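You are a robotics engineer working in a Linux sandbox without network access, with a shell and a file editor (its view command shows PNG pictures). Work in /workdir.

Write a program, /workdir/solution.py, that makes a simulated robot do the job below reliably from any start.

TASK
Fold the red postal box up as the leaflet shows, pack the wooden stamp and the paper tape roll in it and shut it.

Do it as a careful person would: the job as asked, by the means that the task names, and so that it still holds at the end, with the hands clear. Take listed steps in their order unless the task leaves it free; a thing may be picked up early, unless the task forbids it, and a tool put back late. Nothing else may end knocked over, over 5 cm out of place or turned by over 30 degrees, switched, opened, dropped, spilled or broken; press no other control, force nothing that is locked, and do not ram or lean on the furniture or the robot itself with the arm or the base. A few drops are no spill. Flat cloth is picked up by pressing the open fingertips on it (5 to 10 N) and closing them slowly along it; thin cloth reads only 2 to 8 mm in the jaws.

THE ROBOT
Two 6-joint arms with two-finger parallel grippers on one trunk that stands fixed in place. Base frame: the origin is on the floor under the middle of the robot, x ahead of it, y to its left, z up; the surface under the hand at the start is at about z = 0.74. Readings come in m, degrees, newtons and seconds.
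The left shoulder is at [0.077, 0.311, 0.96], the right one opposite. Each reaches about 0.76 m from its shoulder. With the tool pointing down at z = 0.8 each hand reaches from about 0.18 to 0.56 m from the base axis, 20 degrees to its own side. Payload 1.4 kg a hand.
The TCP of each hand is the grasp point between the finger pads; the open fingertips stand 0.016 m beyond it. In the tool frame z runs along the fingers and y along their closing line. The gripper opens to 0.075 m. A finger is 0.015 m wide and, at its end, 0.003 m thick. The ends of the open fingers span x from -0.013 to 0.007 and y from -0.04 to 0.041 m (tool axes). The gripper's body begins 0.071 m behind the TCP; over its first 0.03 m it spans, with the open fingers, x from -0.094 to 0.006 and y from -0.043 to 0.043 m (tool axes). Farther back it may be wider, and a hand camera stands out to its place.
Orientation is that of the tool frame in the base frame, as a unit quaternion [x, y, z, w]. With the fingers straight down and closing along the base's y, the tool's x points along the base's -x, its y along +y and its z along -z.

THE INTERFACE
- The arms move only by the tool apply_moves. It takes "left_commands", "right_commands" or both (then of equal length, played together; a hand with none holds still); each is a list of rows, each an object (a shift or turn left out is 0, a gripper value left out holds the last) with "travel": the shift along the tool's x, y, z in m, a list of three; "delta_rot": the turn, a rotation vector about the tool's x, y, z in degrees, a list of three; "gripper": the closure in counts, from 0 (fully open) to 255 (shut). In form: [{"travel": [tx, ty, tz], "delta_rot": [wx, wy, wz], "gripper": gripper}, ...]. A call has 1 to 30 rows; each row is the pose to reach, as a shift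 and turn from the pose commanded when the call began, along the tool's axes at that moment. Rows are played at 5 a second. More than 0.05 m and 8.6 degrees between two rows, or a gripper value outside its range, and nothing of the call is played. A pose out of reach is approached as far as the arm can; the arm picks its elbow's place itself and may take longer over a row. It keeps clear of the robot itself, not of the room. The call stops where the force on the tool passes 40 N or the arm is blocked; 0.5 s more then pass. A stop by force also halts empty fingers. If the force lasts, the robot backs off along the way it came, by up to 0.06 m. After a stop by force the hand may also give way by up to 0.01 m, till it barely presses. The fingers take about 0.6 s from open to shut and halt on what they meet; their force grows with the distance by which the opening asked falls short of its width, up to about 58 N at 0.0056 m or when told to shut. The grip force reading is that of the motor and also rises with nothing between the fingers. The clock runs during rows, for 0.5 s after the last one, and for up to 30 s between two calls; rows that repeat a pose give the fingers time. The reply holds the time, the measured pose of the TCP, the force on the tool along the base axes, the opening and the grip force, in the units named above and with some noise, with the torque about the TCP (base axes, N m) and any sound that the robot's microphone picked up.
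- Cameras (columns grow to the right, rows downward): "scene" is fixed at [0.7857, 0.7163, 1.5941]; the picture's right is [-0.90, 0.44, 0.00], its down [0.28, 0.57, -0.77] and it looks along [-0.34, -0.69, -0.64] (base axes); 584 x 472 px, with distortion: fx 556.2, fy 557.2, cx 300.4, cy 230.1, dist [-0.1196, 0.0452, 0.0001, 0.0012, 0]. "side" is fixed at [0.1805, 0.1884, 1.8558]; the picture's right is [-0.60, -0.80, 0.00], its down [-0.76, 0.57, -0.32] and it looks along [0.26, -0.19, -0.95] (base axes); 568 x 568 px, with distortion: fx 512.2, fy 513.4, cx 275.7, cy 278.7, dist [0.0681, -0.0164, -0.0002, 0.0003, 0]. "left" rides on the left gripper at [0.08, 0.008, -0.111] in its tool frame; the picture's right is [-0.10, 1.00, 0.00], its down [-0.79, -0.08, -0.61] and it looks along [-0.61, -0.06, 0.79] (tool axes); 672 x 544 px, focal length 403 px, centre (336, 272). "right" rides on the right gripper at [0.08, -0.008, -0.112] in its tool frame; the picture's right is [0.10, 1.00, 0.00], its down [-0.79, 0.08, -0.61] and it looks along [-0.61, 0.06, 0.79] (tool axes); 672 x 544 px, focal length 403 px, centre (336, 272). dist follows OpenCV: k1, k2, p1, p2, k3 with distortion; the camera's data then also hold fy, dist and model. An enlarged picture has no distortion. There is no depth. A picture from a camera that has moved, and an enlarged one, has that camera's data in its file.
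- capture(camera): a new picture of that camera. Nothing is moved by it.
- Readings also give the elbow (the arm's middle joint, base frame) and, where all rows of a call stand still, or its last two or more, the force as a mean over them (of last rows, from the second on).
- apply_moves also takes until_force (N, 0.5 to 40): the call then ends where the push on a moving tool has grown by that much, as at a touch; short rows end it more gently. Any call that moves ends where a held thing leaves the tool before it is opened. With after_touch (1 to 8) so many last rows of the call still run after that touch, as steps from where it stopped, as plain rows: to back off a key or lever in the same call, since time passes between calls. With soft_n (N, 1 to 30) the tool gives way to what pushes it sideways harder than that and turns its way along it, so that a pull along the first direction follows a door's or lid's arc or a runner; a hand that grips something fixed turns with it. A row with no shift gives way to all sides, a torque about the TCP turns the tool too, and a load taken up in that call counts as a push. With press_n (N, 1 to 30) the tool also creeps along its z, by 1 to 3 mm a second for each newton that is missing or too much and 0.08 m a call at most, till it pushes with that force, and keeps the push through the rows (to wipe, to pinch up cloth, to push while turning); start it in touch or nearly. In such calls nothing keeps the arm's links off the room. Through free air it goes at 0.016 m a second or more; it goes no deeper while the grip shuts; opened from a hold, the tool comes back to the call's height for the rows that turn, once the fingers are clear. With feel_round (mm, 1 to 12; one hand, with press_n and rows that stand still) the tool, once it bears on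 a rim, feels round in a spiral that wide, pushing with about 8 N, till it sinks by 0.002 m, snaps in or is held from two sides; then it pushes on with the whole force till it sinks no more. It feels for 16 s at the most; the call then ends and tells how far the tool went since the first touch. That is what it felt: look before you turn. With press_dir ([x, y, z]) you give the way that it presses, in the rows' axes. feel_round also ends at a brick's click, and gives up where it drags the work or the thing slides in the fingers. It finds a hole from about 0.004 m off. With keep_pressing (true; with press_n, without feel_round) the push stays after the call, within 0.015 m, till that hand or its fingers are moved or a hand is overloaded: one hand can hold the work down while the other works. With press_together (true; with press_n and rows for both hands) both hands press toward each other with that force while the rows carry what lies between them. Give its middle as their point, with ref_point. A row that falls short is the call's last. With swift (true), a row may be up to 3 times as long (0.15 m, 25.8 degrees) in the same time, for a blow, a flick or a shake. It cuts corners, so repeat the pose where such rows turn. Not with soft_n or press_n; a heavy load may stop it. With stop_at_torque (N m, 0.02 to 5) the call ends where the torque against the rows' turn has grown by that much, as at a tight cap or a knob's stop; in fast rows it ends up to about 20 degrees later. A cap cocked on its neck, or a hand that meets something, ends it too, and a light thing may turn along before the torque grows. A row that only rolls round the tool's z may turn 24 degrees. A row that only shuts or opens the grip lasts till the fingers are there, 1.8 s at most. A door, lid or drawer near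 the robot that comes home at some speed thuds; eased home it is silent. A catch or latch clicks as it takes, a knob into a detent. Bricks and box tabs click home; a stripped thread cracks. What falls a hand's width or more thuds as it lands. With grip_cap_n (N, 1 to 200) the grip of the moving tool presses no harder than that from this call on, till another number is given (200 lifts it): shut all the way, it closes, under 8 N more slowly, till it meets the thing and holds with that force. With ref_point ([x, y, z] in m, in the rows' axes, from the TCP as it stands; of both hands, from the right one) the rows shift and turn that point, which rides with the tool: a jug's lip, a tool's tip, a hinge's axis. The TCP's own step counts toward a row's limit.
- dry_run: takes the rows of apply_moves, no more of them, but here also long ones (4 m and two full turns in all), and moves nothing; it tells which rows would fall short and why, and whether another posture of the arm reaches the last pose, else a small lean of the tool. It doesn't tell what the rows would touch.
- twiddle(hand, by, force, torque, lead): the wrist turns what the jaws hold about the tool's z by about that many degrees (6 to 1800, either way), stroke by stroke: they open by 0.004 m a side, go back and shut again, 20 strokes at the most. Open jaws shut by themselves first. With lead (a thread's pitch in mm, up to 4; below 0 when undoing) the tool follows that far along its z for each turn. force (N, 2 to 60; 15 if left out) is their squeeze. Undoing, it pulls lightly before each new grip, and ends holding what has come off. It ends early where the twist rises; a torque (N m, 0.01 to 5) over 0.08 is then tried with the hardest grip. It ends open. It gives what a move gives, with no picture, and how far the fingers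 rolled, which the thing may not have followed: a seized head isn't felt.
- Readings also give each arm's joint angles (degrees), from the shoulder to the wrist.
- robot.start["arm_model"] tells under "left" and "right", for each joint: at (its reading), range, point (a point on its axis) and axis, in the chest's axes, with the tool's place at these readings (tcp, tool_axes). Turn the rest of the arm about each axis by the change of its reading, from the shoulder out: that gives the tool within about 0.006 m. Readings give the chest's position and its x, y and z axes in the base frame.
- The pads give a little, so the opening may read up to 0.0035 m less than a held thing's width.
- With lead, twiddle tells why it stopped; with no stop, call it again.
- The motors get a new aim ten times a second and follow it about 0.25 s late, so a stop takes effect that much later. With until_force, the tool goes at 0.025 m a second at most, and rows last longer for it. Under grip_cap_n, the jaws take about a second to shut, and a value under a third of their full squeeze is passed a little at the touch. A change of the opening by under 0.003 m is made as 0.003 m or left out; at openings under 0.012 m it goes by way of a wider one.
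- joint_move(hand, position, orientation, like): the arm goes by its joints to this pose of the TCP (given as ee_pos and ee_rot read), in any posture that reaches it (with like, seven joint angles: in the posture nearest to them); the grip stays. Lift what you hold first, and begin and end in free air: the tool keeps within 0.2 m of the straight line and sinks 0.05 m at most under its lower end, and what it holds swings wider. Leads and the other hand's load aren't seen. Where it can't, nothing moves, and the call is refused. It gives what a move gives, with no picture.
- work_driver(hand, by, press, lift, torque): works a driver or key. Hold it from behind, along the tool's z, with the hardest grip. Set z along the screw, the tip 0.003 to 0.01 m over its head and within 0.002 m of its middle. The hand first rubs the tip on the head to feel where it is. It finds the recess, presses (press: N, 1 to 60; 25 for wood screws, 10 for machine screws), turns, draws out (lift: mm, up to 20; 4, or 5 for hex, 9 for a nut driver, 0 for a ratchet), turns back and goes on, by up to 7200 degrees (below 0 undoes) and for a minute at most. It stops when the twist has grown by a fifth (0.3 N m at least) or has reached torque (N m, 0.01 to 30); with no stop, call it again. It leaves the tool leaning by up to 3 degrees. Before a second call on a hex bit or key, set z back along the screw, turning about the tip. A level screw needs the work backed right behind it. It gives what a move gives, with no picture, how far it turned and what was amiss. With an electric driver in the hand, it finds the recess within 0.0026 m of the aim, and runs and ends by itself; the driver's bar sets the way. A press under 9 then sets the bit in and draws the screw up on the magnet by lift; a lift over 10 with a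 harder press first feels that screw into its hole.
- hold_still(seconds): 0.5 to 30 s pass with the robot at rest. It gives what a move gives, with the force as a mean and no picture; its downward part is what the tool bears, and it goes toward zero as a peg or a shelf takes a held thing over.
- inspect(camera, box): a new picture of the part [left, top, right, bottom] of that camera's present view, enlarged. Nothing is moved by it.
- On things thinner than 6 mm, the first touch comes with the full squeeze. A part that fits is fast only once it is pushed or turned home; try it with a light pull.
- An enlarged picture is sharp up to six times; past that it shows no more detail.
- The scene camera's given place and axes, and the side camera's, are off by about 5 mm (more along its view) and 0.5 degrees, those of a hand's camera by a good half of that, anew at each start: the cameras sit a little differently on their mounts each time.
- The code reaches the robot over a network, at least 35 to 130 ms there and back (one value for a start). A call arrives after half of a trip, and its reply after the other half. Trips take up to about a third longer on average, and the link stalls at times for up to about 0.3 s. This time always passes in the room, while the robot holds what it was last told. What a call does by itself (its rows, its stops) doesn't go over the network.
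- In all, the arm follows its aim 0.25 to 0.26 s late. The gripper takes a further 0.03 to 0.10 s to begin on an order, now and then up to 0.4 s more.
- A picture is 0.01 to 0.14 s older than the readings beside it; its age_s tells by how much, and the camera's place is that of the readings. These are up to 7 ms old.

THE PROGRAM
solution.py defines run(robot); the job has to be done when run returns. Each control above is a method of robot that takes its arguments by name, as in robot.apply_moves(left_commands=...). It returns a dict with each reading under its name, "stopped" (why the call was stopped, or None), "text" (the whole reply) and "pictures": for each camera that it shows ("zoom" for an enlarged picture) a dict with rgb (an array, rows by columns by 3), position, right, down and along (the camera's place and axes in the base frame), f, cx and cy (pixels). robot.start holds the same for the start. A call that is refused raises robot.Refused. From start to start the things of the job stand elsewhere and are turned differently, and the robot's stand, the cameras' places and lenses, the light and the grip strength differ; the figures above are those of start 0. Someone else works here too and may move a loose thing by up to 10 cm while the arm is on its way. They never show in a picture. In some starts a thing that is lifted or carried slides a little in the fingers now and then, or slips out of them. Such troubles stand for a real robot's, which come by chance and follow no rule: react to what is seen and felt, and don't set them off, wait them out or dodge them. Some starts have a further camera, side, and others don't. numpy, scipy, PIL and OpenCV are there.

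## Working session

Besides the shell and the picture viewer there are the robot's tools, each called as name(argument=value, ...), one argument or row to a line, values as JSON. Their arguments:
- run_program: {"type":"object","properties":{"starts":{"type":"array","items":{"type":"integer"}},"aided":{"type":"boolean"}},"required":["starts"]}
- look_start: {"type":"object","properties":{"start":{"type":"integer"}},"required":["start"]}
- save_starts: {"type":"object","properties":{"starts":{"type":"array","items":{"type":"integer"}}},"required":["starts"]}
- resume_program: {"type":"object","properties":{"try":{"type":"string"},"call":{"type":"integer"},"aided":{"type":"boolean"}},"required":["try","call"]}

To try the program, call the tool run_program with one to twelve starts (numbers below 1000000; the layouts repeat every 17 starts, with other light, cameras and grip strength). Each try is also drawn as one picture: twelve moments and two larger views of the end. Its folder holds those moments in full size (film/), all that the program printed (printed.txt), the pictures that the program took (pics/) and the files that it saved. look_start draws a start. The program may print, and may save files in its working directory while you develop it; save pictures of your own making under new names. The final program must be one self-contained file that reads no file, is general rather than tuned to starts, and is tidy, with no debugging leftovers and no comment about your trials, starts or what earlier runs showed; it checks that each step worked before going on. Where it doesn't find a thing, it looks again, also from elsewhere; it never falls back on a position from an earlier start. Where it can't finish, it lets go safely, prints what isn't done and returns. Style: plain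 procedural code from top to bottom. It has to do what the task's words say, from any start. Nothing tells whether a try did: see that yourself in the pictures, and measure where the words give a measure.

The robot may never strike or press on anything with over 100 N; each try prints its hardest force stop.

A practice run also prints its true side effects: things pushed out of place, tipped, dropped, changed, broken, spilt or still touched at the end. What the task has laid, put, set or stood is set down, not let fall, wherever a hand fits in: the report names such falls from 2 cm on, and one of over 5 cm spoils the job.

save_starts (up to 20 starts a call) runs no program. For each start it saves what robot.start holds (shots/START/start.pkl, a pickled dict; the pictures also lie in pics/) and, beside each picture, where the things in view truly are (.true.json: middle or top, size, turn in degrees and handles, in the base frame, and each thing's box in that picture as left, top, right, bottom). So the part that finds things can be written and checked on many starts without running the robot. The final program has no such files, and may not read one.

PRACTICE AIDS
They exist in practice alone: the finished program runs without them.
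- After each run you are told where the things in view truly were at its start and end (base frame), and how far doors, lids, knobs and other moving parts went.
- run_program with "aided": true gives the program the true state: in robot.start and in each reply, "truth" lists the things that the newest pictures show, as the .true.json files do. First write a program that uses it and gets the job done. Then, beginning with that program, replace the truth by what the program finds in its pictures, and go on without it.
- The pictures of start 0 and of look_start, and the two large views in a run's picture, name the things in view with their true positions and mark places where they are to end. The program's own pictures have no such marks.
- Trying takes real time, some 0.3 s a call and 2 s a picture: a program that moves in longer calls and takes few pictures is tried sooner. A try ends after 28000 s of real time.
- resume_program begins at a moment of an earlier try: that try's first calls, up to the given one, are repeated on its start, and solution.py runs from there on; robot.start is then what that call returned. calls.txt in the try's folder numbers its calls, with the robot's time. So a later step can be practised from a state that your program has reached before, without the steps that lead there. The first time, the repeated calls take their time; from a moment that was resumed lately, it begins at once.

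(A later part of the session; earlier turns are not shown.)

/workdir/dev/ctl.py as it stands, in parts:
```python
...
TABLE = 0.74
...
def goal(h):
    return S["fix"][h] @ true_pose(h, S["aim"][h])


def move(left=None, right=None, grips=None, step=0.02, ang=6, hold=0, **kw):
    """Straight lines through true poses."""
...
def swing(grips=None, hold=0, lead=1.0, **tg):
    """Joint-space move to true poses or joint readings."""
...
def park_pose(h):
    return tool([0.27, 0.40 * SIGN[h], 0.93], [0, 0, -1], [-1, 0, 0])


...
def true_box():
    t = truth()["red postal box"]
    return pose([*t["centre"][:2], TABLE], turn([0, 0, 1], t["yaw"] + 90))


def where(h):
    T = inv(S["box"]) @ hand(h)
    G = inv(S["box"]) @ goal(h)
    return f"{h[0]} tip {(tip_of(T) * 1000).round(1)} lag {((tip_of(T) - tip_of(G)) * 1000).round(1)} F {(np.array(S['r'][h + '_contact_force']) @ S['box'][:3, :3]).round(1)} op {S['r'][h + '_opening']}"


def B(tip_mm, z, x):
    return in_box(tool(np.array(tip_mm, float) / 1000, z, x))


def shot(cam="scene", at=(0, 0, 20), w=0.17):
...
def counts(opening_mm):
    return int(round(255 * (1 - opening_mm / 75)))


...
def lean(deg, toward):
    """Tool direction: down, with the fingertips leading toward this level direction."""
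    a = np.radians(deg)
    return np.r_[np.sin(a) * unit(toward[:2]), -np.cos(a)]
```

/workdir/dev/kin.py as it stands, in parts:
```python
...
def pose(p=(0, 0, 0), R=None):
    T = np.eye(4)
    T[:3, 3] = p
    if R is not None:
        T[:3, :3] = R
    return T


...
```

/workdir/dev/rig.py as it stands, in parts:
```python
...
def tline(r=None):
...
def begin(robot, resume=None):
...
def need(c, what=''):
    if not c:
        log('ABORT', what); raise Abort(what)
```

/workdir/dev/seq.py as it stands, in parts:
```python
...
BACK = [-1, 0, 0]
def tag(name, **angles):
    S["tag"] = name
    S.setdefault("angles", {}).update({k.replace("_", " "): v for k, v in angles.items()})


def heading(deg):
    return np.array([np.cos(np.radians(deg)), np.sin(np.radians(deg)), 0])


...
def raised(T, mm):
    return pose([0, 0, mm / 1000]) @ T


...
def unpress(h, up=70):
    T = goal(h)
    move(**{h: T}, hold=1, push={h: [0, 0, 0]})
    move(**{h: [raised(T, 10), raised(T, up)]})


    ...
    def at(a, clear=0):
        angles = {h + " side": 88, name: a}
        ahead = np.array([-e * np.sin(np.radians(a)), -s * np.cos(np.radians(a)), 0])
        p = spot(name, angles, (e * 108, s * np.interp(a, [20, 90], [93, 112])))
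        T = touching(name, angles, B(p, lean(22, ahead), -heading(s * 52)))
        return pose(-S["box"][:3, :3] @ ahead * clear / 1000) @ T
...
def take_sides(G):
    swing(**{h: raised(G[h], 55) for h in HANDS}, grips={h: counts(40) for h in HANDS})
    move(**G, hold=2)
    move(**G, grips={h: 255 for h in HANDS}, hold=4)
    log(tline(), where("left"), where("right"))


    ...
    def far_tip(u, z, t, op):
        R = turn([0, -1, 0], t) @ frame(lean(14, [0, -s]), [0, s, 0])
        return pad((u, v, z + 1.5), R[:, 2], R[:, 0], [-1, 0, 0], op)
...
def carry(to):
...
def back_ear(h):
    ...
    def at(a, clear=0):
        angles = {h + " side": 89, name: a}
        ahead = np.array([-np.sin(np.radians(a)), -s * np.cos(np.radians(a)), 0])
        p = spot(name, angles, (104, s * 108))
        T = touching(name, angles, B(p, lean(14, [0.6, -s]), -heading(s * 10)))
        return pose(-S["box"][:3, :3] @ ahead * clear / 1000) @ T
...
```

```bash
cd /workdir; cat dev/ctl.py
```

```text
from rig import *
from model import *
from scipy.optimize import least_squares

TABLE = 0.74
TIP = np.array([0.0, 0.0, 0.016])
SIGN = {"left": 1, "right": -1}
MASSES = ((1.5, 1), (1.0, 2), (0.45, 3), (0.4, 4), (0.6, 5))
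CAL_SIGMA = np.r_[[0.04] * 6, [0.004] * 3, [0.012] * 3, 0, 0.002, 0.004, 0.012, 0.012, 0, [0.005] * 3]


def gravity(h, q):
    F, p, a = forward(h, q)
    centres = [(p[1] + p[2]) / 2, (p[2] + p[3]) / 2, p[4], p[5], p[5] + 0.05 * F[:3, 2]]
    tau = np.zeros(6)
    for (m, last), c in zip(MASSES, centres):
        d = c - p[:last + 1]
        tau[:last + 1] += 9.81 * m * (d[:, 0] * a[:last + 1, 1] - d[:, 1] * a[:last + 1, 0])
    return tau


def twist(x, about=np.zeros(3)):
    R = rot(x[3:6])
    return pose(about - R @ about + x[:3], R)


def true_pose(h, q, cal=None, tau=None):
    cal = S["cal"][h] if cal is None else cal
    tau = gravity(h, q) if tau is None else tau
    return twist(cal[6:12], ARM[h]["point"][0]) @ forward(h, q + cal[:6] + cal[12:18] * tau)[0]


def joints(h):
    return inverse(h, meas(h), read_joints(S["r"], h), 3)[0]


def hand(h):
    """Best guess of where the tool truly is."""
    return S["fix"][h] @ true_pose(h, joints(h))


def solve(h, T, q):
    """Joint readings at which the tool truly has pose T, and the miss."""
    cal = S["cal"][h]
    N = inv(twist(cal[6:12], ARM[h]["point"][0])) @ inv(S["fix"][h]) @ T
    for _ in range(2):
        shift = cal[:6] + cal[12:18] * gravity(h, q)
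        q, miss = inverse(h, N, q + shift, 40, shift)
        q = q - shift
    return q, miss


def mount(h, cal=None):
    cal = S["cal"][h] if cal is None else cal
    return twist(np.r_[0, 0, 0, cal[18:21]], TIP) @ S["mount"][h]


def fingertips(rgb):
    v = cv2.GaussianBlur(rgb[..., 0].astype(np.float32), (0, 0), 0.5)
    out = []
    for x0, x1 in ((190, 290), (400, 490)):
        sub = v[170:290, x0:x1]
        lo, hi = np.percentile(sub[-25:], 8), np.percentile(sub[:20], 50)
        n, lab, st, _ = cv2.connectedComponentsWithStats((sub < lo + 0.35 * (hi - lo)).astype(np.uint8))
        if n < 2 or hi - lo < 45:
            return None
        k = 1 + np.argmax(st[1:, 4])
        top = st[k, 1]
        cx = int(round(np.nonzero(lab[:top + 6] == k)[1].mean()))
        if not (5 <= top < 100 and 10 <= cx < x1 - x0 - 11):
            return None
        patch = sub[top - 4:top + 8, cx - 10:cx + 11]
        bg, fg = np.median(patch[:2]), np.percentile(patch, 5)
        cover = np.clip((bg - patch) / (bg - fg + 1e-6), 0, 1)
        cover[cover < 0.15] = 0
        y = np.interp(15, np.cumsum(cover.sum(1)), np.arange(12) + 0.5)
        w = cover * np.clip(y + 2 - np.arange(12), 0, 1)[:, None]
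        out.append([x0 + cx - 10 + w.sum(0) @ np.arange(21) / (w.sum() + 1e-9), 170 + top - 4 + y])
    return np.array(out)


def mount_from_tips(pic, given, tips):
    marks = np.array([[0.0047, -0.0398, 0.0155], [0.0047, 0.0398, 0.0155]])
    sigma = np.repeat([0.004, 0.005], 3)
    def res(x):
        return np.r_[(project(pic, apply(inv(twist(x * sigma, given[:3, 3]) @ given), marks)) - tips).ravel() / 0.3, x]
    return twist(least_squares(res, np.zeros(6)).x * sigma, given[:3, 3]) @ given


STIFFNESS = np.array([80.0, 80.0, 80.0, 10.0, 11.0, 10.0])


def yield_to(h, q, force, at=TIP):
    """By how much the soft joints give way when the point `at` of the tool pushes with this force."""
    F, points, axes = forward(h, q)
    return np.cross(axes, apply(F, at) - points) @ force / STIFFNESS


def drive(paths, grips=None, lead=1.0, push={}, at={}, **kw):
    """Play joint paths (hand -> list of joint readings), leading each joint by its friction."""
    rows = {}
    for h, qs in paths.items():
        last, way = S["aim"][h] if h in push else joints(h), S["way"][h]
        lo, hi = ARM[h]["range"].T
        out = []
        force = np.asarray(push.get(h, np.zeros(3)), float) @ S["box"][:3, :3].T
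        for i, q in enumerate(qs):
            f = force[min(i, len(force) - 1)] if force.ndim == 2 else force
            d = q - last
            moved = np.abs(d) > 0.0012
            way = np.where(moved, np.sign(d), way)
            last = np.where(moved, q, last)
            out.append(forward(h, np.clip(q + lead * way * S["friction"][h] + yield_to(h, q, f, at.get(h, TIP)), lo + 0.01, hi - 0.01))[0])
        S["way"][h], S["aim"][h] = way, qs[-1]
        rows[h] = out
    n = max(len(p) for p in rows.values())
    fine, fgrips = {h: [] for h in rows}, {h: [] for h in (grips or {})}
    prev = {h: S["cmd"][h] for h in rows}
    for i in range(n):
        nxt = {h: p[min(i, len(p) - 1)] for h, p in rows.items()}
        k = max(steps_between(prev[h], nxt[h], 0.048, 8.4) for h in rows)
        for h in rows:
            fine[h] += [blend(prev[h], nxt[h], (j + 1) / k) for j in range(k)]
        for h, g in (grips or {}).items():
            fgrips[h] += [g[min(i, len(g) - 1)] if np.ndim(g) else g] * k
        prev = nxt
    return play(fine, fgrips, **kw)


def goal(h):
    return S["fix"][h] @ true_pose(h, S["aim"][h])


def move(left=None, right=None, grips=None, step=0.02, ang=6, hold=0, **kw):
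    """Straight lines through true poses."""
    tg = {h: (list(t) if isinstance(t, (list, tuple)) else [t]) for h, t in (("left", left), ("right", right)) if t is not None}
    prev = {h: goal(h) for h in tg}
    paths = {h: [] for h in tg}
    q = {h: S["aim"][h] for h in tg}
    worst = 0
    for k in range(max(len(t) for t in tg.values())):
        nxt = {h: t[min(k, len(t) - 1)] for h, t in tg.items()}
        n = max(steps_between(prev[h], nxt[h], step, ang) for h in tg)
        for h in tg:
            for i in range(n):
                q[h], miss = solve(h, blend(prev[h], nxt[h], (i + 1) / n), q[h])
                worst = max(worst, miss)
                paths[h].append(q[h])
        prev = nxt
    if worst > 0.001: log("MISS", worst, {h: np.degrees(v).round() for h, v in q.items()})
    return drive({h: p + [p[-1]] * hold for h, p in paths.items()}, grips, **kw)


SEED = np.radians([20, 40, 90, 30, 90, 0])


def swing(grips=None, hold=0, lead=1.0, **tg):
    """Joint-space move to true poses or joint readings."""
    ends = {}
    for h, T in tg.items():
        q, miss = (T, 0) if np.ndim(T) == 1 else solve(h, T, SEED)
        if miss > 0.001: log("MISS", h, miss, np.degrees(q).round())
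        ends[h] = S["aim"][h], q
    n = max(max(steps_between(forward(h, a)[0], forward(h, b)[0], 0.035, 7), int(np.abs(b - a).max() / 0.12) + 1) for h, (a, b) in ends.items())
    return drive({h: [a + (b - a) * (i + 1) / n for i in range(n)] + [b] * hold for h, (a, b) in ends.items()}, grips, lead)


def tool(tip, z, x):
    R = frame(z, x)
    return pose(np.asarray(tip, float) - R @ TIP, R)


def tip_of(T):
    return apply(T, TIP)


def in_box(T):
    return S["box"] @ T


def setup():
    r = S["r"]
    S.update(cal={h: np.zeros(21) for h in HANDS}, fix={h: np.eye(4) for h in HANDS}, way={h: np.zeros(6) for h in HANDS},
             aim={h: joints(h) for h in HANDS}, friction={h: np.radians([0.2, 0.85, 0.5, 0.5, 0.6, 0.5]) for h in HANDS},
             mount={h: inv(meas(h)) @ camera_pose(r["pictures"][h]) for h in HANDS})


def park_pose(h):
    return tool([0.27, 0.40 * SIGN[h], 0.93], [0, 0, -1], [-1, 0, 0])


def survey_poses(h):
    """Postures from which the hand's camera sees the blank, as unlike each other as the work will ask for."""
    s = SIGN[h]
    out = []
    for (u, v), lean, side, roll, dist in (((0.03, 0.0), 10, 0, 0, 0.15), ((-0.04, 0.03), 10, 0, 70, 0.11), ((-0.03, 0.05), 40, 0, 60, 0.12), ((0.06, 0.02), 40, 0, 0, 0.12),
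                                           ((0.10, 0.03), 25, 20, -60, 0.12), ((0.0, 0.03), 40, -25, -60, 0.12), ((-0.08, 0.03), 5, 15, -60, 0.11), ((0.0, 0.07), 15, -25, 0, 0.10)):
        spot = apply(S["box"], [u, s * v, 0])
        out_dir = unit((spot - ARM[h]["point"][0]) * [1, 1, 0])
        across = np.cross([0, 0, 1], out_dir)
        for more in (0, 10, 20, 30):
            R = turn(out_dir, s * side) @ turn(across, -(lean + more)) @ frame([0, 0, -1], -out_dir) @ turn([0, 0, 1], s * roll)
            T = pose(spot - R @ unit([-0.25, 0, 1]) * dist - R @ [0.04, 0, 0], R)
            T[2, 3] = max(T[2, 3], TABLE + 0.085)
            q, miss = solve(h, T, SEED)
            lo, hi = ARM[h]["range"].T
            if miss < 1e-4 and np.all((q > lo + 0.1) & (q < hi - 0.1)) and q[2] > 0.4:
                out.append(q)
                break
    return out


def calibrate(obs):
    """Fit both arms' errors and the blank's place to the blank as the hands' cameras saw it."""
    B0 = S["box"]
    def unpack(x):
        return {h: x[3 + 21 * i:24 + 21 * i] * CAL_SIGMA for i, h in enumerate(HANDS)}, B0 @ twist(np.r_[x[:2] * 0.01, 0, 0, 0, x[2] * 0.03])
    taus = [gravity(h, q) for h, q, _ in obs]
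    def errors(x):
        cal, B = unpack(x)
        out = []
        for (h, q, seen), tau in zip(obs, taus):
            F = true_pose(h, q, cal[h], tau)
            G = B @ inv(seen) @ inv(mount(h, cal[h]))
            out.append(np.r_[(tip_of(F) - tip_of(G)) / 0.0007, rotvec(F[:3, :3] @ G[:3, :3].T) / 0.004])
        return np.array(out)
    fit = least_squares(lambda x: np.r_[errors(x).ravel(), x], np.zeros(45), loss="soft_l1", f_scale=2, max_nfev=25)
    S["cal"], S["box"] = unpack(fit.x)
    return errors(fit.x) * np.repeat([0.7, 0.23], 3)


def survey():
    obs = []
    swing(left=park_pose("left"), right=park_pose("right"))
    for h in HANDS:
        tips, lags, mine = [], [], []
        for q in survey_poses(h):
            before = joints(h)
            swing(**{h: q}, hold=2, lead=0)
            pic = picture(h)
            now = joints(h)
            lags.append(np.where(np.abs(q - before) > 0.05, (q - now) * np.sign(q - before), np.nan))
            guess = inv(hand(h) @ mount(h)) @ S["box"]
            seen, n, res, pts = fit_flat(pic, guess)
            cv2.imwrite(f"sv{S['n']}.png", draw(pic, seen, pts=pts))
            if n > 120 and res < 0.6:
                obs.append((h, now, seen))
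                S["fix"][h] = S["box"] @ inv(seen) @ inv(mount(h)) @ inv(true_pose(h, now))
            else: log('bad fit', h, n, res)
            t = fingertips(pic["rgb"])
            if t is not None:
                tips.append(t)
        S["fix"][h] = np.eye(4)
        S["mount"][h] = mount_from_tips(pic, S["mount"][h], np.median(tips, 0))
        log(h, "friction", np.degrees(S["friction"][h]).round(2), np.degrees(np.nanstd(lags, 0)).round(2), "mount", S["mount"][h][:3, 3], len(tips))
        swing(**{h: park_pose(h)})
    e = calibrate(obs)
    S["obs"] = obs
    log("cal rms", e.std(0).round(2), "max", np.abs(e).max(0).round(2), len(obs), "box", S["box"][:3, 3], np.degrees(rotvec(S["box"][:3, :3]))[2])
    for h in HANDS: log(h, np.degrees(S["cal"][h][:6]).round(1), (S["cal"][h][6:9] * 1000).round(1), np.degrees(S["cal"][h][9:]).round(2))
    snap()


def true_box():
    t = truth()["red postal box"]
    return pose([*t["centre"][:2], TABLE], turn([0, 0, 1], t["yaw"] + 90))


def where(h):
    T = inv(S["box"]) @ hand(h)
    G = inv(S["box"]) @ goal(h)
    return f"{h[0]} tip {(tip_of(T) * 1000).round(1)} lag {((tip_of(T) - tip_of(G)) * 1000).round(1)} F {(np.array(S['r'][h + '_contact_force']) @ S['box'][:3, :3]).round(1)} op {S['r'][h + '_opening']}"


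def B(tip_mm, z, x):
    return in_box(tool(np.array(tip_mm, float) / 1000, z, x))


def shot(cam="scene", at=(0, 0, 20), w=0.17):
    if "fixed" not in S:
        S["fixed"] = {c: {k: v for k, v in p.items() if k != "rgb"} for c, p in pickle.load(open(f"/workdir/shots/{S.get('startno', 0)}/start.pkl", "rb"))["pictures"].items()}
    pic = S["fixed"][cam]
    C = apply(inv(camera_pose(pic)) @ S["box"], np.array(at) / 1000)
    px = project(pic, C)
    r = min(w * pic["f"] / C[2], 200)
    W, H = (584, 472) if cam == "scene" else (568, 568)
    px = np.clip(px, [r + 1, r + 1], [W - r - 1, H - r - 1])
    return picture(cam, [px[0] - r, px[1] - r, px[0] + r, px[1] + r])


def settle(h, tol=0.001, tries=3):
    for _ in range(tries):
        if np.linalg.norm(tip_of(hand(h)) - tip_of(goal(h))) < tol:
            break
        drive({h: [S["aim"][h]] * 2})


def counts(opening_mm):
    return int(round(255 * (1 - opening_mm / 75)))


def pad(p, z, x, facing, opening):
    """Pose that puts the end of the pad which faces this way at p (mm, box frame)."""
    T = B(p, z, x)
    s = np.sign(T[:3, 1] @ S["box"][:3, :3] @ np.array(facing, float))
    T[:3, 3] += s * opening / 2000 * T[:3, 1]
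    return T


def lean(deg, toward):
    """Tool direction: down, with the fingertips leading toward this level direction."""
    a = np.radians(deg)
    return np.r_[np.sin(a) * unit(toward[:2]), -np.cos(a)]
```

```bash
cd /workdir; cat dev/seq.py
```

```text
from ctl import *

OTHER = {"left": "right", "right": "left"}
BACK = [-1, 0, 0]


def tag(name, **angles):
    S["tag"] = name
    S.setdefault("angles", {}).update({k.replace("_", " "): v for k, v in angles.items()})


def heading(deg):
    return np.array([np.cos(np.radians(deg)), np.sin(np.radians(deg)), 0])


def ramp(force, start=(0, 0, 0), n=4, wait=0):
    return [np.array(start, float) + (np.array(force, float) - start) * max(0, i + 1 - wait) / n for i in range(n + wait)]


def raised(T, mm):
    return pose([0, 0, mm / 1000]) @ T


def press(h, T, force=22):
    move(**{h: [raised(T, 8), T]}, step=0.012, hold=1)
    move(**{h: T}, push={h: ramp([0, 0, -force], n=3)}, hold=3)


def unpress(h, up=70):
    T = goal(h)
    move(**{h: T}, hold=1, push={h: [0, 0, 0]})
    move(**{h: [raised(T, 10), raised(T, up)]})


def side(h):
    o, s = OTHER[h], SIGN[h]
    u, op = 0, 42
    inward = [0, -s, 0]
    tag(h + " side hold")
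    H = B((u - 5, -s * 18, 2), lean(23, [0, s]), BACK)
    def P(v, z, t):
        return pad((u, s * v, z), lean(t, inward), BACK, inward, op)
    swing(**{o: raised(H, 75), h: P(140, 70, 7)}, grips={o: 255, h: counts(op)})
    move(**{o: raised(H, 8), h: P(137, 6, 7)}, hold=1)
    move(**{o: H, h: P(136, 0, 7)}, hold=4, push={o: ramp([0, 0, -22]), h: ramp([0, 0, -6])})
    tag(h + " side lift")
    move(**{o: H, h: P(128, 0, 7)}, step=0.002, hold=4, push={o: ramp([0, s * 7, -22], [0, 0, -22], wait=4), h: ramp([0, -s * 15, -6], [0, 0, -6], wait=4)})
    log(where(o), where(h))
    angles = np.radians([10, 20, 30, 38, 38, 38])
    move(**{h: [P(81.6 + 46.8 * np.cos(a), 46.8 * np.sin(a), 7) for a in angles] + [P(135, 32, 12)]}, push={h: [[0, -s * f, z] for f, z in ((15, 3), (15, 3), (14, 2), (12, 1), (8, 0), (3, 0), (0, 0))]}, hold=1)
    log(tline(), where(h))
    move(**{o: H, h: [P(142, 8, 30), P(138, 1, 30)]}, step=0.015, push={o: [0, 0, -22]}, hold=1)
    move(**{o: H, h: P(128, 1, 30)}, step=0.0025, hold=2, push={o: ramp([0, s * 4, -22], [0, 0, -22], wait=2), h: [[0, 0, -2], [0, 0, -4]] + ramp([0, -s * 9, -4], [0, 0, -4])})
    log(tline(), where(h))
    tag(h + " side fold")
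    def arc(a):
        t = np.interp(a, [60, 100, 140], [30, 25, 27])
        r, deep = np.interp(a, [60, 90], [46.8, 32]), np.interp(a, [5, 10, 60, 90], [3, 6, 12, 0])
        c, tt = np.radians(a), np.radians(t)
        return P(81.6 + r * np.cos(c) + 1.4 * np.sin(c) - deep * np.sin(tt), 1.4 + r * np.sin(c) - 1.4 * np.cos(c) - deep * np.cos(tt), t)
    def force(a):
        c, along, across = np.radians(a), np.interp(a, [10, 30, 60], [8, 4, 0]), np.interp(a, [10, 40, 90, 135, 150], [3, 4, 5, 5, 14])
        return [0, -s * (along * np.cos(c) + across * np.sin(c)), across * np.cos(c) - along * np.sin(c)]
    angles = np.arange(5, 151, 5)
    move(**{h: [arc(a) for a in angles]}, push={h: [force(a) for a in angles]}, step=0.03, ang=8)
    log(tline(), where(h)); need(ang(h + ' side') > 100)
    call("hold_still", seconds=14)
    log(tline(), where(h))
    move(**{h: [arc(a) for a in range(140, 74, -13)] + [P(115, 75, 20)]}, step=0.03, ang=8)
    tag(h + " side off", **{h + "_side": 88})
    unpress(o)
    log(tline())


def on_panel(name, angles, tip, z, x):
    """Tool pose that rides on a panel; tip (mm), z and x are given as the panel lay in the flat blank."""
    return S["box"] @ panel_poses(angles)[name] @ tool(np.array([*tip, 1.4][:3]) / 1000, [*z, 0][:3], [*x, 0][:3])


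def reaches(h, T, margin=4):
    q, miss = solve(h, T, SEED)
    lo, hi = ARM[h]["range"].T
    m = np.radians(margin)
    return miss < 1e-4 and np.all((q > lo + m) & (q < hi - m)) and q[2] > 0.3


def backed(T, mm):
    return T @ pose([0, 0, -mm / 1000])


def wall_pose(h, u=20, angle=80):
    s = SIGN[h]
    return on_panel(h + " side", {h + " side": angle}, (u, s * 103), (0, -s), (-1, 0))


def finger_skin():
    """Points on one finger (m, tool frame), its pad in the plane y = 0."""
    pts = []
    for d in np.arange(0, 70, 1.5):
        far, thick = np.interp(d, [0, 26, 44, 69], [-6, -30, -46, -94]), np.interp(d, [0, 26, 44, 69], [2.2, 6.5, 15, 27])
        pts += [(x, y, 16 - d) for x in np.linspace(far, 6.5, 8 + int(d / 3)) for y in (0, thick)]
    return np.array(pts) / 1000


SKIN = finger_skin()


def touching(name, angles, T, opening=0, fingers=(1, -1), face=-1):
    """T, shifted along the panel's normal till the fingers just touch its outer (-1) or inner (1) face."""
    P = S["box"] @ panel_poses(angles)[name]
    pts = apply(inv(P) @ T, np.vstack([(SKIN + [0, opening / 2000, 0]) * [1, k, 1] for k in fingers]))
    depth = -face * (pts[inside(PANELS[name][3], pts[:, :2]), 2] - HALF)
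    return pose(face * P[:3, 2] * (depth.max() + HALF)) @ T


def spot(name, angles, flat):
    """Place (mm, box frame) of a point given as it lay in the flat blank."""
    return apply(panel_poses(angles)[name], np.array([*flat, 1.4][:3]) / 1000) * 1000


def ear(h, end):
    o, s = OTHER[h], SIGN[h]
    e = -1 if end == "front" else 1
    name = f"{h} {end} ear"
    tag(name)
    H = B((-35 * e, -s * 34, 2), lean(20, [0, s]), -heading(s * 15))
    def at(a, clear=0):
        angles = {h + " side": 88, name: a}
        ahead = np.array([-e * np.sin(np.radians(a)), -s * np.cos(np.radians(a)), 0])
        p = spot(name, angles, (e * 108, s * np.interp(a, [20, 90], [93, 112])))
        T = touching(name, angles, B(p, lean(22, ahead), -heading(s * 52)))
        return pose(-S["box"][:3, :3] @ ahead * clear / 1000) @ T
    swing(**{o: raised(H, 75), h: raised(at(-20, 14), 55)}, grips={o: 255, h: 255})
    move(**{o: raised(H, 8), h: at(-20, 10)}, hold=1)
    move(**{o: H}, hold=4, push={o: ramp([0, 0, -18])})
    for a0, a1, hold in ((-20, 90, 0), (97, 160, 12)):
        move(**{h: [at(a) for a in np.arange(a0, a1 + 1, 7)]}, hold=hold)
        log(a1, tline(), where(h))
    move(**{h: [at(a) for a in range(140, 79, -12)] + [at(80, 3), raised(at(80, 3), 40)]})
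    tag(name + " off", **{name: 86})
    unpress(o)
    log(tline())


def pitched(T, angle, hinge, slide=0):
    """T carried along as the box is tipped about a line across it at u = hinge (mm), nose down for angle > 0."""
    o, R = np.array([hinge / 1000, 0, HALF]), turn([0, -1, 0], angle)
    return S["box"] @ pose(o - R @ o + [slide / 1000, 0, 0], R) @ inv(S["box"]) @ T


def side_grips(u, pitch, angle=88):
    p = np.radians(pitch)
    return {h: on_panel(h + " side", {h + " side": angle}, (u, SIGN[h] * 102), (np.sin(p), -SIGN[h] * np.cos(p)), (-1, 0)) for h in HANDS}


def take_sides(G):
    swing(**{h: raised(G[h], 55) for h in HANDS}, grips={h: counts(40) for h in HANDS})
    move(**G, hold=2)
    move(**G, grips={h: 255 for h in HANDS}, hold=4)
    log(tline(), where("left"), where("right"))


def leave_sides():
    G = {h: goal(h) for h in HANDS}
    move(**G, grips={h: counts(30) for h in HANDS}, hold=3)
    move(**{h: raised(G[h], 55) for h in HANDS})


def tip_front(top=66, slide=45):
    tag("tip front")
    G = side_grips(45, -5)
    take_sides(G)
    for a0, a1 in ((0, 30), (30, top)):
        angles = np.linspace(a0, a1, 7)[1:]
        move(**{h: [pitched(G[h], a, -69.2, slide * (a / top) ** 2) for a in angles] for h in HANDS}, push={h: [0, 0, -2.5] for h in HANDS}, hold=3)
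        log(tline(), where("left"), where("right"))
    shot(at=(0, 0, 80), w=0.25)
    move(**{h: [pitched(G[h], a, -69.2, slide * (a / top) ** 2) for a in np.linspace(top, 0, 12)] for h in HANDS}, hold=2)
    tag("tip front off", front=31)
    leave_sides()
    log(tline())


def lag(h):
    return (tip_of(goal(h)) - tip_of(hand(h))) @ S["box"][:3, :3] * 1000


def follow(h, poses, forces, grips=None, chunk=5, gain=0.12, limit=5):
    """Push along a path, a few rows at a time, pushing harder where the tool trails."""
    extra = np.zeros(3)
    for i in range(0, len(poses), chunk):
        k = slice(i, i + chunk)
        move(**{h: poses[k]}, push={h: np.array(forces[k]) + extra}, grips=grips and {h: grips[k]}, step=0.05, ang=12)
        extra = np.clip(extra + gain * lag(h), -limit, limit)
        log(tline(), where(h), extra.round(1))


def roll_over(h, rest=31):
    o, s = OTHER[h], SIGN[h]
    tag("front up")
    H = B((42, -s * 36, 2), lean(20, [0, s]), -heading(s * 10))
    v = s * 42
    def far_tip(u, z, t, op):
        R = turn([0, -1, 0], t) @ frame(lean(14, [0, -s]), [0, s, 0])
        return pad((u, v, z + 1.5), R[:, 2], R[:, 0], [-1, 0, 0], op)
    def rising(a):
        t, deep = np.interp(a, [30, 60, 90], [5, 15, 20]), np.interp(a, [40, 80], [12, 22])
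        c, tt = np.radians(a), np.radians(t)
        e = spot("inner", dict(front=a, top=3, inner=3), (-168.4, 0, 0))
        return far_tip(e[0] + deep * np.sin(tt) - 3.5, e[2] - deep * np.cos(tt), t, 0)
    def over(b, c, op):
        p = spot("inner", dict(front=90, top=b, inner=c), (-145, 0, 0))
        return far_tip(p[0] - 2.2 * (b + c < 90), p[2], np.interp(b + c, [0, 95, 125], [20, 14, 0]), op)
    start = pose(S["box"][:3, :3] @ [-0.008, 0, 0]) @ rising(rest)
    swing(**{o: raised(H, 75), h: raised(start, 60)}, grips={o: 255, h: 255})
    move(**{o: raised(H, 8), h: start}, hold=1)
    move(**{o: H}, hold=4, push={o: ramp([0, 0, -22])})
    A = np.linspace(rest, 90, 10)
    follow(h, [rising(a) for a in A], [3 * np.array([np.sin(np.radians(a)), 0, np.cos(np.radians(a))]) for a in A])
    tag("front over", front=90)
    Bs = np.linspace(12, 84, 9)
    ops = np.interp(Bs, [12, 40], [10, 58])
    follow(h, [over(b, 10, op) for b, op in zip(Bs, ops)], [6.5 * np.array([np.cos(np.radians(b + 10)), 0, -np.sin(np.radians(b + 10))]) for b in Bs], [counts(op) for op in ops], chunk=3)
    tag("front down", top=90)
    ops = np.array([52, 46, 40, 34, 31])
    follow(h, [over(86, 12, op) for op in ops], [[f, 0, -9] for f in (0, 0, 1, 2, 3)], [counts(op) for op in ops])
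    Cs = np.linspace(20, 62, 6)
    ops = 11 + 22 * np.cos(np.radians(Cs))
    follow(h, [over(90, c, op) for c, op in zip(Cs, ops)], [np.array([6, 0, -3 - 8 * np.cos(np.radians(c))]) for c in Cs], [counts(op) for op in ops], chunk=3, limit=3)
    shot(at=(-30, 0, 40), w=0.14)
    need(ang("inner wall") > 35)
    E = far_tip(-65.8, 13, 0, 0)
    move(**{h: E}, step=0.003, push={h: [8, 0, -3]}, grips={h: [counts(op) for op in (21, 19, 17, 15)]}, hold=1)
    log(tline(), where(h))
    move(**{h: E}, push={h: [8, 0, -2]}, grips={h: 255}, hold=6)
    log(tline(), where(h))
    tag("front off", inner=90)
    move(**{h: E}, push={h: [0, 0, 0]}, hold=2)
    move(**{h: E}, grips={h: counts(26)}, hold=3)
    log(tline(), where(h))
    move(**{h: raised(E, 80)}, hold=1)
    unpress(o)
    log(tline())


def carry(to):
    tag("carry")
    G = side_grips(10, 5)
    take_sides(G)
    D = to @ inv(S["box"])
    move(**{h: D @ G[h] for h in HANDS}, step=0.012, ang=3, hold=3)
    S["box"] = to
    log(tline(), where("left"), where("right"))
    leave_sides()


def back_ear(h):
    o, s = OTHER[h], SIGN[h]
    name = h + " back ear"
    tag(name)
    H = B((-25, -s * 40, 2), lean(18, [0, s]), -heading(-s * 5))
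    def at(a, clear=0):
        angles = {h + " side": 89, name: a}
        ahead = np.array([-np.sin(np.radians(a)), -s * np.cos(np.radians(a)), 0])
        p = spot(name, angles, (104, s * 108))
        T = touching(name, angles, B(p, lean(14, [0.6, -s]), -heading(s * 10)))
        return pose(-S["box"][:3, :3] @ ahead * clear / 1000) @ T
    swing(**{o: raised(H, 75), h: raised(at(-15, 14), 45)}, grips={o: 255, h: 255})
    move(**{o: raised(H, 8), h: at(-15, 10)}, hold=1)
    move(**{o: H}, hold=4, push={o: ramp([0, 0, -18])})
    for a0, a1, hold in ((-15, 90, 0), (97, 160, 12)):
        move(**{h: [at(a) for a in np.arange(a0, a1 + 1, 7)]}, hold=hold)
        log(a1, tline(), where(h))
    move(**{h: [at(a) for a in range(140, 79, -12)] + [at(78, 3), raised(at(78, 3), 40)]})
    tag(name + " off", **{name: 86})
    unpress(o)
    log(tline())


def tip_back(top=72, slide=-65):
    tag("tip back")
    G = side_grips(42, 42)
    swing(**{h: raised(G[h], 55) for h in HANDS}, grips={h: counts(40) for h in HANDS})
    take_sides(G)
    def at(h, a):
        return pitched(G[h], -a, 69.2, slide * (a / top) ** 2)
    move(**{h: [at(h, a) for a in np.linspace(0, top, 13)[1:]] for h in HANDS}, push={h: [0, 0, -2] for h in HANDS}, hold=12)
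    log(tline(), where("left"), where("right"))
    move(**{h: [at(h, a) for a in np.linspace(top, 0, 12)] for h in HANDS}, hold=2)
    tag("tip back off", back=35)
    leave_sides()
    log(tline())


def lid_holder(o, u, rise):
    """Pose of a fingertip on the lid when the lid and back wall are raised by so many degrees."""
    s = SIGN[o]
    p = spot("lid", dict(back=rise), (u, s * 22, 2.8))
    return B(p - [0, 0, 0.8], lean(27, [0.65, -s]), -heading(-s * 5))


def flap(h, rise):
    o, s = OTHER[h], SIGN[h]
    tag("flap")
    def at(a, back=0, clear=0):
        angles = dict(back=back, flap=a)
        z = lean(np.interp(a, [0, 90, 150], [56, 52, 40]), [0.4, -s])
        p = spot("flap", angles, (271, s * np.interp(a, [0, 40], [54, 46]), 0))
        return touching("flap", angles, B(p, z, [-1, -0.4 * s, 0])) @ pose([0, 0, -clear / 1000])
    low = 5.5
    swing(**{o: raised(lid_holder(o, 165, rise), 60), h: pose(S["box"][:3, :3] @ [0, s * 0.06, 0.06]) @ at(0, low)}, grips={o: 255, h: 255})
    move(**{o: [raised(lid_holder(o, 165, rise), 5)] + [lid_holder(o, 165, b) for b in np.linspace(rise, low, 8)]}, hold=2)
    log(tline(), where(o))
    move(**{h: [pose(S["box"][:3, :3] @ [0, s * 0.025, 0]) @ at(0, low), at(0, low)]}, step=0.012, hold=1)
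    log(tline(), where(h))
    S["angles"]["back"] = 0
    move(**{o: lid_holder(o, 165, 0), h: at(30)}, push={o: ramp([0, 0, -22]), h: ramp([0, 0, 3])}, hold=4)
    log(tline(), where(o), where(h))
    A = np.linspace(38, 166, 15)
    follow(h, [at(a) for a in A], [5 * np.array([-np.sin(np.radians(a)), 0, np.cos(np.radians(a))]) for a in A])
    call("hold_still", seconds=2)
    log(tline(), where(h))
    move(**{h: [at(a) for a in range(150, 79, -14)] + [at(80, 0, 40)]})
    tag("flap off", flap=94)
    log(tline())
```

```bash
cd /workdir; cat dev/off.py chk.py e8.py ll.sh last.sh
```

```text
"""Offline kinematic check of the sequence: reach, joint limits, clearances, drawings."""
import json, glob, pickle, sys
import rig, ctl
from ctl import *
from scipy.spatial import cKDTree, ConvexHull

def prism(prof, y0, y1):
    return np.array([(x, y, z) for (x, z), a, b in zip(prof, y0, y1) for y in (a, b)], float)

def cyl(a, b, r):
    a, b = np.array(a, float), np.array(b, float)
    d = unit(b - a); e = unit(np.cross(d, [0.3, 0.5, 0.81])); f = np.cross(d, e)
    return np.array([p + r * (np.cos(t) * e + np.sin(t) * f) for p in (a, b) for t in np.arange(10) * np.pi / 5])

def cuboid(lo, hi):
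    return np.array([(x, y, z) for x in (lo[0], hi[0]) for y in (lo[1], hi[1]) for z in (lo[2], hi[2])], float)

def surface(V, d):
    H = ConvexHull(V); out = []
    for s in H.simplices:
        a, b, c = V[s]; n = int(max(np.linalg.norm(b - a), np.linalg.norm(c - a), np.linalg.norm(c - b)) / d) + 1
        out += [a + (b - a) * i / n + (c - a) * j / n for i in range(n + 1) for j in range(n + 1 - i)]
    out = np.array(out); _, k = np.unique((out / d * 1.5).round(), axis=0, return_index=True)
    return np.vstack([out[k], V])

FINGER = [prism([(6.5, 16), (-6, 16), (-30, -10), (6.5, -10)], [0] * 4, [2.2, 2.2, 6.5, 6.5]),
          prism([(6.5, -10), (-30, -10), (-46, -28), (6.5, -28)], [0] * 4, [6.5, 6.5, 15, 15]),
          prism([(6.5, -28), (-46, -28), (-94, -53), (-94, -62), (6.5, -62)], [0] * 5, [15, 15, 27, 27, 27])]
BODY = [cuboid((-94, -43, -86), (6, 43, -62)), cyl((-44, 0, -86), (-44, 0, -166), 29), cuboid((-15, -6, -124), (90, 6, -112)), cuboid((76, -20, -135), (108, 20, -104))]
FS, BS = np.vstack([surface(V, 4) for V in FINGER]), np.vstack([surface(V, 7) for V in BODY])

def hand_parts(T, grip):
    o = 37.5 * (1 - grip / 255)
    return [apply(T, (V * [1, s, 1] + [0, s * o, 0]) / 1000) for V in FINGER for s in (1, -1)] + [apply(T, V / 1000) for V in BODY]

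def hand_points(T, grip):
    o = 37.5 * (1 - grip / 255)
    return apply(T, np.vstack([FS + [0, o, 0], FS * [1, -1, 1] - [0, o, 0]]) / 1000), apply(T, BS / 1000)

def links(h, q):
    F, p, a = forward(h, q)
    s = np.sign((p[4] - p[3]) @ a[4])
    return [(p[1], p[2], 0.04), (p[2], p[3], 0.037), (p[3], p[4] + s * a[4] * 0.01, 0.036), (p[4] - s * a[4] * 0.06, p[4] + s * a[4] * 0.04, 0.034)]

def link_spheres(h, q):
    return np.array([[*(a + (b - a) * t), r] for a, b, r in links(h, q) for t in np.linspace(0, 1, int(np.linalg.norm(b - a) / 0.015) + 2)])

def gap(qs, grips):
    P = {h: np.vstack(hand_points(forward(h, qs[h])[0], grips[h]))[::2] for h in HANDS}
    L = {h: link_spheres(h, qs[h]) for h in HANDS}
    t = {h: cKDTree(P[h]) for h in HANDS}
    d = t['left'].query(P['right'][::2])[0].min()
    for h, o in (HANDS, HANDS[::-1]): d = min(d, (t[h].query(L[o][:, :3])[0] - L[o][:, 3]).min())
    a, b = L['left'], L['right']
    return min(d, (np.linalg.norm(a[:, None, :3] - b[None, :, :3], axis=2) - a[:, None, 3] - b[None, :, 3]).min())

def bench_gap(P, r=0):
    lo, hi = np.array([-0.16, -0.42, 0.79]), np.array([0.16, 0.42, 0.85])
    d = np.maximum(lo - P, P - hi)
    return (np.where(d.max(1) > 0, np.linalg.norm(np.maximum(d, 0), axis=1), d.max(1)) - r).min()

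def panel_gaps(P, angles):
    out = {}
    for n, T in panel_poses(angles).items():
        L = apply(inv(S['box'] @ T), P); poly = PANELS[n][3]
        lo, hi = np.r_[poly.min(0), 0], np.r_[poly.max(0), 2 * HALF]
        L = L[(np.maximum(lo - L, L - hi).max(1) < 0.02)]
        if not len(L): continue
        a, b = poly, np.roll(poly, -1, 0)
        t = np.clip(((L[:, None, :2] - a) * (b - a)).sum(2) / ((b - a) ** 2).sum(1), 0, 1)
        e = np.linalg.norm(L[:, None, :2] - a - t[..., None] * (b - a), axis=2).min(1)
        ins = inside(poly, L[:, :2])
        dz = np.abs(L[:, 2] - HALF) - HALF
        d = np.where(ins, dz, np.hypot(e, np.maximum(dz, 0)))
        up, dn = ins & (L[:, 2] > HALF) & (L[:, 2] < 0.006), ins & (L[:, 2] < HALF) & (L[:, 2] > -0.003)
        out[n] = d.min()
    return out

REC = []

def offline_drive(paths, grips=None, lead=1.0, push={}, at={}, **kw):
    n = max(len(p) for p in paths.values())
    for i in range(n):
        for h, p in paths.items():
            q = S['aim'][h] = p[min(i, len(p) - 1)]
            f = np.asarray(push.get(h, np.zeros(3)), float) @ S['box'][:3, :3].T
            f = f[min(i, len(f) - 1)] if f.ndim == 2 else f
            S['sent'][h] = q + yield_to(h, q, f, at.get(h, TIP))
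        for h, g in (grips or {}).items(): S['grip'][h] = int(g[min(i, len(g) - 1)] if np.ndim(g) else g)
        REC.append(dict(tag=S.get('tag'), call=S['n'], q=dict(S['aim']), sent=dict(S['sent']), grip=dict(S['grip']), box=S['box'].copy(), angles=dict(S.get('angles', {})), last=i == n - 1))
    S['n'] += 1
    return {}

def start(n, box=None):
    st = pickle.load(open(f'/workdir/shots/{n}/start.pkl', 'rb')); load_arms(st)
    th = {}
    for f in glob.glob(f'/workdir/shots/{n}/pics/*.true.json'):
        for t in json.load(open(f))['things']: th[t['name']] = t
    S.clear(); REC.clear()
    S.update(r=dict(st, truth=list(th.values())), n=0, grip={h: 0 for h in HANDS}, offline=True, misses=[], angles={}, aim={h: SEED for h in HANDS})
    setup(); S['box'] = true_box() if box is None else pose([box[0], box[1], TABLE], turn([0, 0, 1], box[2]))
    S['aim'] = {h: solve(h, park_pose(h), SEED)[0] for h in HANDS}; S['sent'] = dict(S['aim'])

def patch(*mods):
    for m in (ctl, rig) + mods:
        m.drive = offline_drive
        m.log = lambda *a: S['misses'].append((S.get('tag'), a[2] if isinstance(a[1], str) else a[1])) if a and a[0] == 'MISS' else None
        m.hand = ctl.goal; m.joints = lambda h: S['aim'][h]
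        m.call = m.shot = m.picture = lambda *a, **k: {}
        m.need = lambda *a: None; m.where = lambda h: ''; m.snap = lambda: None

def report(panels=False, every=2):
    tags = {}
    for k, r in enumerate(REC):
        if k % every and not r['last']: continue
        t = tags.setdefault(r['tag'], dict(arm=9, sent=9, bench=9, table=9, lim=(99, ''), rows=0, pan={}))
        t['rows'] += every
        t['arm'] = min(t['arm'], gap(r['q'], r['grip'])); t['sent'] = min(t['sent'], gap(r['sent'], r['grip']))
        for h in HANDS:
            lo, hi = ARM[h]['range'].T
            for q in (r['q'][h], r['sent'][h]):
                m = np.degrees(np.minimum(q - lo, hi - q)) - [0, 0, 15, 0, 0, 0]
                t['lim'] = min(t['lim'], (m.min(), f'{h[0]}{m.argmin() + 1}'))
                f, b = hand_points(forward(h, q)[0], r['grip'][h]); L = link_spheres(h, q)
                t['bench'] = min(t['bench'], bench_gap(np.vstack([f, b])), bench_gap(L[6:, :3], L[6:, 3]))
            f, b = hand_points(forward(h, r['q'][h])[0], r['grip'][h]); L = link_spheres(h, r['q'][h])
            t['table'] = min(t['table'], b[:, 2].min() - TABLE, (L[:, 2] - L[:, 3]).min() - TABLE)
            if panels:
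                S['box'] = r['box']
                for n, d in panel_gaps(np.vstack([f, b]), r['angles']).items():
                    key = h[0] + ':' + n; t['pan'][key] = min(t['pan'].get(key, 9), d)
    for tag, t in tags.items():
        t['miss'] = max([m for g, m in S['misses'] if g == tag], default=0)
    return tags

def line(t):
    return f"miss {t['miss']*1000:3.0f} lim {t['lim'][0]:3.0f}{t['lim'][1]} arm {t['arm']*1000:3.0f}/{t['sent']*1000:3.0f} bench {t['bench']*1000:3.0f} table {t['table']*1000:3.0f} " + ' '.join(f'{k}={v*1000:.0f}' for k, v in t['pan'].items() if v < 0.005)

def render(r, az, el, size=400, span=0.5, centre=(20, 0, 70)):
    d = np.array([np.cos(np.radians(el)) * np.cos(np.radians(az)), np.cos(np.radians(el)) * np.sin(np.radians(az)), np.sin(np.radians(el))])
    rt = np.array([-np.sin(np.radians(az)), np.cos(np.radians(az)), 0]); up = np.cross(d, rt)
    M = np.array([rt, -up, d]) @ r['box'][:3, :3].T; c = apply(r['box'], np.array(centre) / 1000)
    im = np.full((size, size, 3), 235, np.uint8); zb = np.full((size, size), -9.0)
    solids = [(cuboid((0, -0.42, 0.79), (0.16, 0.42, 0.85)), (90, 90, 90))]
    for n, T in panel_poses(r['angles']).items():
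        solids.append((apply(r['box'] @ T, [(*p, z) for p in PANELS[n][3] for z in (0, 2 * HALF)]), (70, 70, 230)))
    for h, col in (('left', (200, 150, 90)), ('right', (100, 190, 100))):
        solids += [(V, col) for V in hand_parts(forward(h, r['q'][h])[0], r['grip'][h])] + [(cyl(a, b, rad), col) for a, b, rad in links(h, r['q'][h])]
    Y, X = np.mgrid[:size, :size]
    for V, col in solids:
        C = (V - c) @ M.T; H = ConvexHull(C)
        for s, e in zip(H.simplices, H.equations):
            if e[2] < 1e-3: continue
            p = C[s, :2] / span * size + size / 2
            x0, y0 = np.clip(p.min(0).astype(int), 0, size); x1, y1 = np.clip(p.max(0).astype(int) + 2, 0, size)
            if x1 <= x0 or y1 <= y0: continue
            m = np.zeros((y1 - y0, x1 - x0), np.uint8); cv2.fillConvexPoly(m, ((p - [x0, y0]) * 8).astype(np.int32), 1, 8, 3)
            z = np.clip(-(e[0] * (X[y0:y1, x0:x1] - size / 2) * span / size + e[1] * (Y[y0:y1, x0:x1] - size / 2) * span / size + e[3]) / e[2], C[s, 2].min(), C[s, 2].max())
            m = (m > 0) & (z > zb[y0:y1, x0:x1]); zb[y0:y1, x0:x1][m] = z[m]
            im[y0:y1, x0:x1][m] = np.array(col) * (0.55 + 0.45 * (e[:3] @ unit([0.4, -0.6, 0.7])))
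    cv2.putText(im, f"{r['tag']} {r['call']}", (3, 14), 0, 0.45, (0, 0, 0), 1)
    return im

def sheet(recs, views, cols, **kw):
    ims = [render(r, *v, **kw) for r in recs for v in views]
    ims += [ims[0] * 0] * (-len(ims) % cols)
    cv2.imwrite('/workdir/pics/a.png', np.vstack([np.hstack(ims[i:i + cols]) for i in range(0, len(ims), cols)]))
import sys; sys.path.insert(0,'dev')
import off, seq
from off import *
patch(seq)
def run(n,f,box=None,panels=False):
    start(n,box); f(); return report(panels)
def table(f,ns=range(17)):
    for n in ns:
        t=run(n,f); worst={k:min(v[k] for v in t.values()) for k in ('arm','sent','bench','table','lim')}; worst['miss']=max(v['miss'] for v in t.values()); worst['pan']={}
        print(n,S['box'][:2,3].round(2),line(worst),[k for k,v in t.items() if v['miss'] or v['lim'][0]<2 or v['sent']<0.01 or v['bench']<0.008])
from chk import *
def f():
    S['angles']={'left side':89,'right side':89,'left front ear':89,'right front ear':89,'front':90,'top':90,'inner':90}
    seq.carry(S['box']); seq.back_ear('right'); seq.back_ear('left'); seq.tip_back(); seq.flap('right',35)
for X in (.32,.35):
    print(X)
    for k,t in run(0,f,box=(X,0,0),panels=X<.33).items(): print(k,t['rows'],line(t))
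#!/bin/bash
d=$(ls -d /workdir/runs/* | tail -1); echo $d; cat $d/log.txt | sed 's/  */ /g; s/\[ /[/g; s/ \]/]/g' | cut -c1-${1:-300}
#!/bin/bash
# last.sh cols width [pattern]
d=$(ls -d /workdir/runs/* | tail -1); echo $d; cat $d/log.txt
python3 /workdir/sheet.py /workdir/pics/a.png ${1:-3} ${2:-450} $(ls $d/pics/*${3:-zoom}.png)
```

```bash
cd /workdir; python3 - <<'E'
import re
s=open('dev/seq.py').read()
a=s.index('    shot(at=(-30, 0, 40), w=0.14)\n'); b=s.index('def carry(to):')
new='''    need(ang("inner wall") > 35)
    tag("front bite", inner=70)
    move(**{h: far_tip(-57, 11, 0, 0)}, step=0.004, grips={h: counts(27)}, push={h: [3, 0, -3]}, hold=4)
    E = far_tip(-65.8, 11, 0, 0)
    move(**{h: E}, step=0.004, grips={h: 255}, push={h: [4, 0, 0]}, hold=8)
    log(tline(), where(h))
    tag("front click", inner=90)
    move(**{h: E}, push={h: [1, 0, 0]}, grips={h: 255}, hold=3, grip_cap_n=10)
    unpress(o, 80)
    T = B((-63, -s * 58, 50), lean(18, [0, s]), BACK)
    move(**{o: [raised(T, 35), raised(T, 6)]}, hold=1)
    for f in (10, 20, 30):
        move(**{o: T}, push={o: [0, 0, -f]}, hold=5)
    move(**{h: goal(h)}, grips={h: counts(28)}, hold=4, grip_cap_n=200)
    unpress(o, 40)
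    move(**{h: raised(goal(h), 80)}, hold=1)
    log(tline())


'''
s=s[:a]+new+s[b:]
s=s.replace("H = B((-25, -s * 40, 2), lean(18, [0, s]), -heading(-s * 5))","H = B((-25, -s * 33, 2), lean(18, [0, s]), -heading(-s * 5))")
s=s.replace("    swing(**{h: raised(G[h], 55) for h in HANDS}, grips={h: counts(40) for h in HANDS})\n    take_sides(G)\n    def at(h, a):","    take_sides(G)\n    def at(h, a):")
s=s.replace("[56, 52, 40]","[50, 48, 40]")
open('dev/seq.py','w').write(s)
E
python3 e8.py
cat > solution.py <<'E'
import sys; sys.path.insert(0,'/workdir/dev')
from seq import *
def run(robot):
    begin(robot,(32,116))
    S['box']=true_box()
    try:
        carry(pose([0.325,0,TABLE]))
        S['box']=true_box(); log(tline())
        for h in ('right','left'):
            back_ear(h); S['box']=true_box()
        swing(left=park_pose('left'),right=park_pose('right'))
        shot(w=0.22,at=(60,0,20))
    except Abort: pass
E
```

```text
0.32
carry 40 miss   0 lim  23l4 arm  18/ 18 bench  56 table  97 l:left side=-1 r:right side=-1
right back ear 68 miss   0 lim  39l3 arm  40/ 44 bench   9 table  61 l:left side=3 r:right back ear=-1 l:base=-1
right back ear off 6 miss   0 lim  41l3 arm  40/ 40 bench  26 table  61 l:base=-1 l:left side=3
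left back ear 70 miss   0 lim  39r3 arm  40/ 44 bench   9 table  61 l:left back ear=-1 r:right side=3 r:base=-1
left back ear off 6 miss   0 lim  41r3 arm  40/ 40 bench  26 table  61 r:base=-1 r:right side=3
tip back 72 miss   0 lim   9r4 arm  10/ 10 bench  18 table  38 l:left side=-1 l:left back ear=-0 r:right side=-1 r:right back ear=-0
tip back off 10 miss   0 lim  22l3 arm  15/ 15 bench  21 table  38 
flap 68 miss   0 lim  34r3 arm  17/ 17 bench  52 table   6 r:lid=-1 r:right wing=-1 r:flap=-1 l:lid=-1 l:flap=-1 l:left wing=-1
0.35
carry 40 miss   0 lim  23l4 arm  24/ 24 bench  85 table  97 
right back ear 68 miss   0 lim  45r4 arm  43/ 46 bench  39 table  61 
right back ear off 6 miss   0 lim  46r4 arm  43/ 43 bench  56 table  61 
left back ear 70 miss   0 lim  46l4 arm  43/ 45 bench  39 table  61 
left back ear off 6 miss   0 lim  46l4 arm  43/ 43 bench  56 table  61 
tip back 72 miss   4 lim   0l4 arm  17/ 17 bench  48 table  38 
tip back off 10 miss   0 lim  27l3 arm  23/ 23 bench  51 table  38 
flap 70 miss   2 lim   0r3 arm  21/ 21 bench  65 table   6 
```

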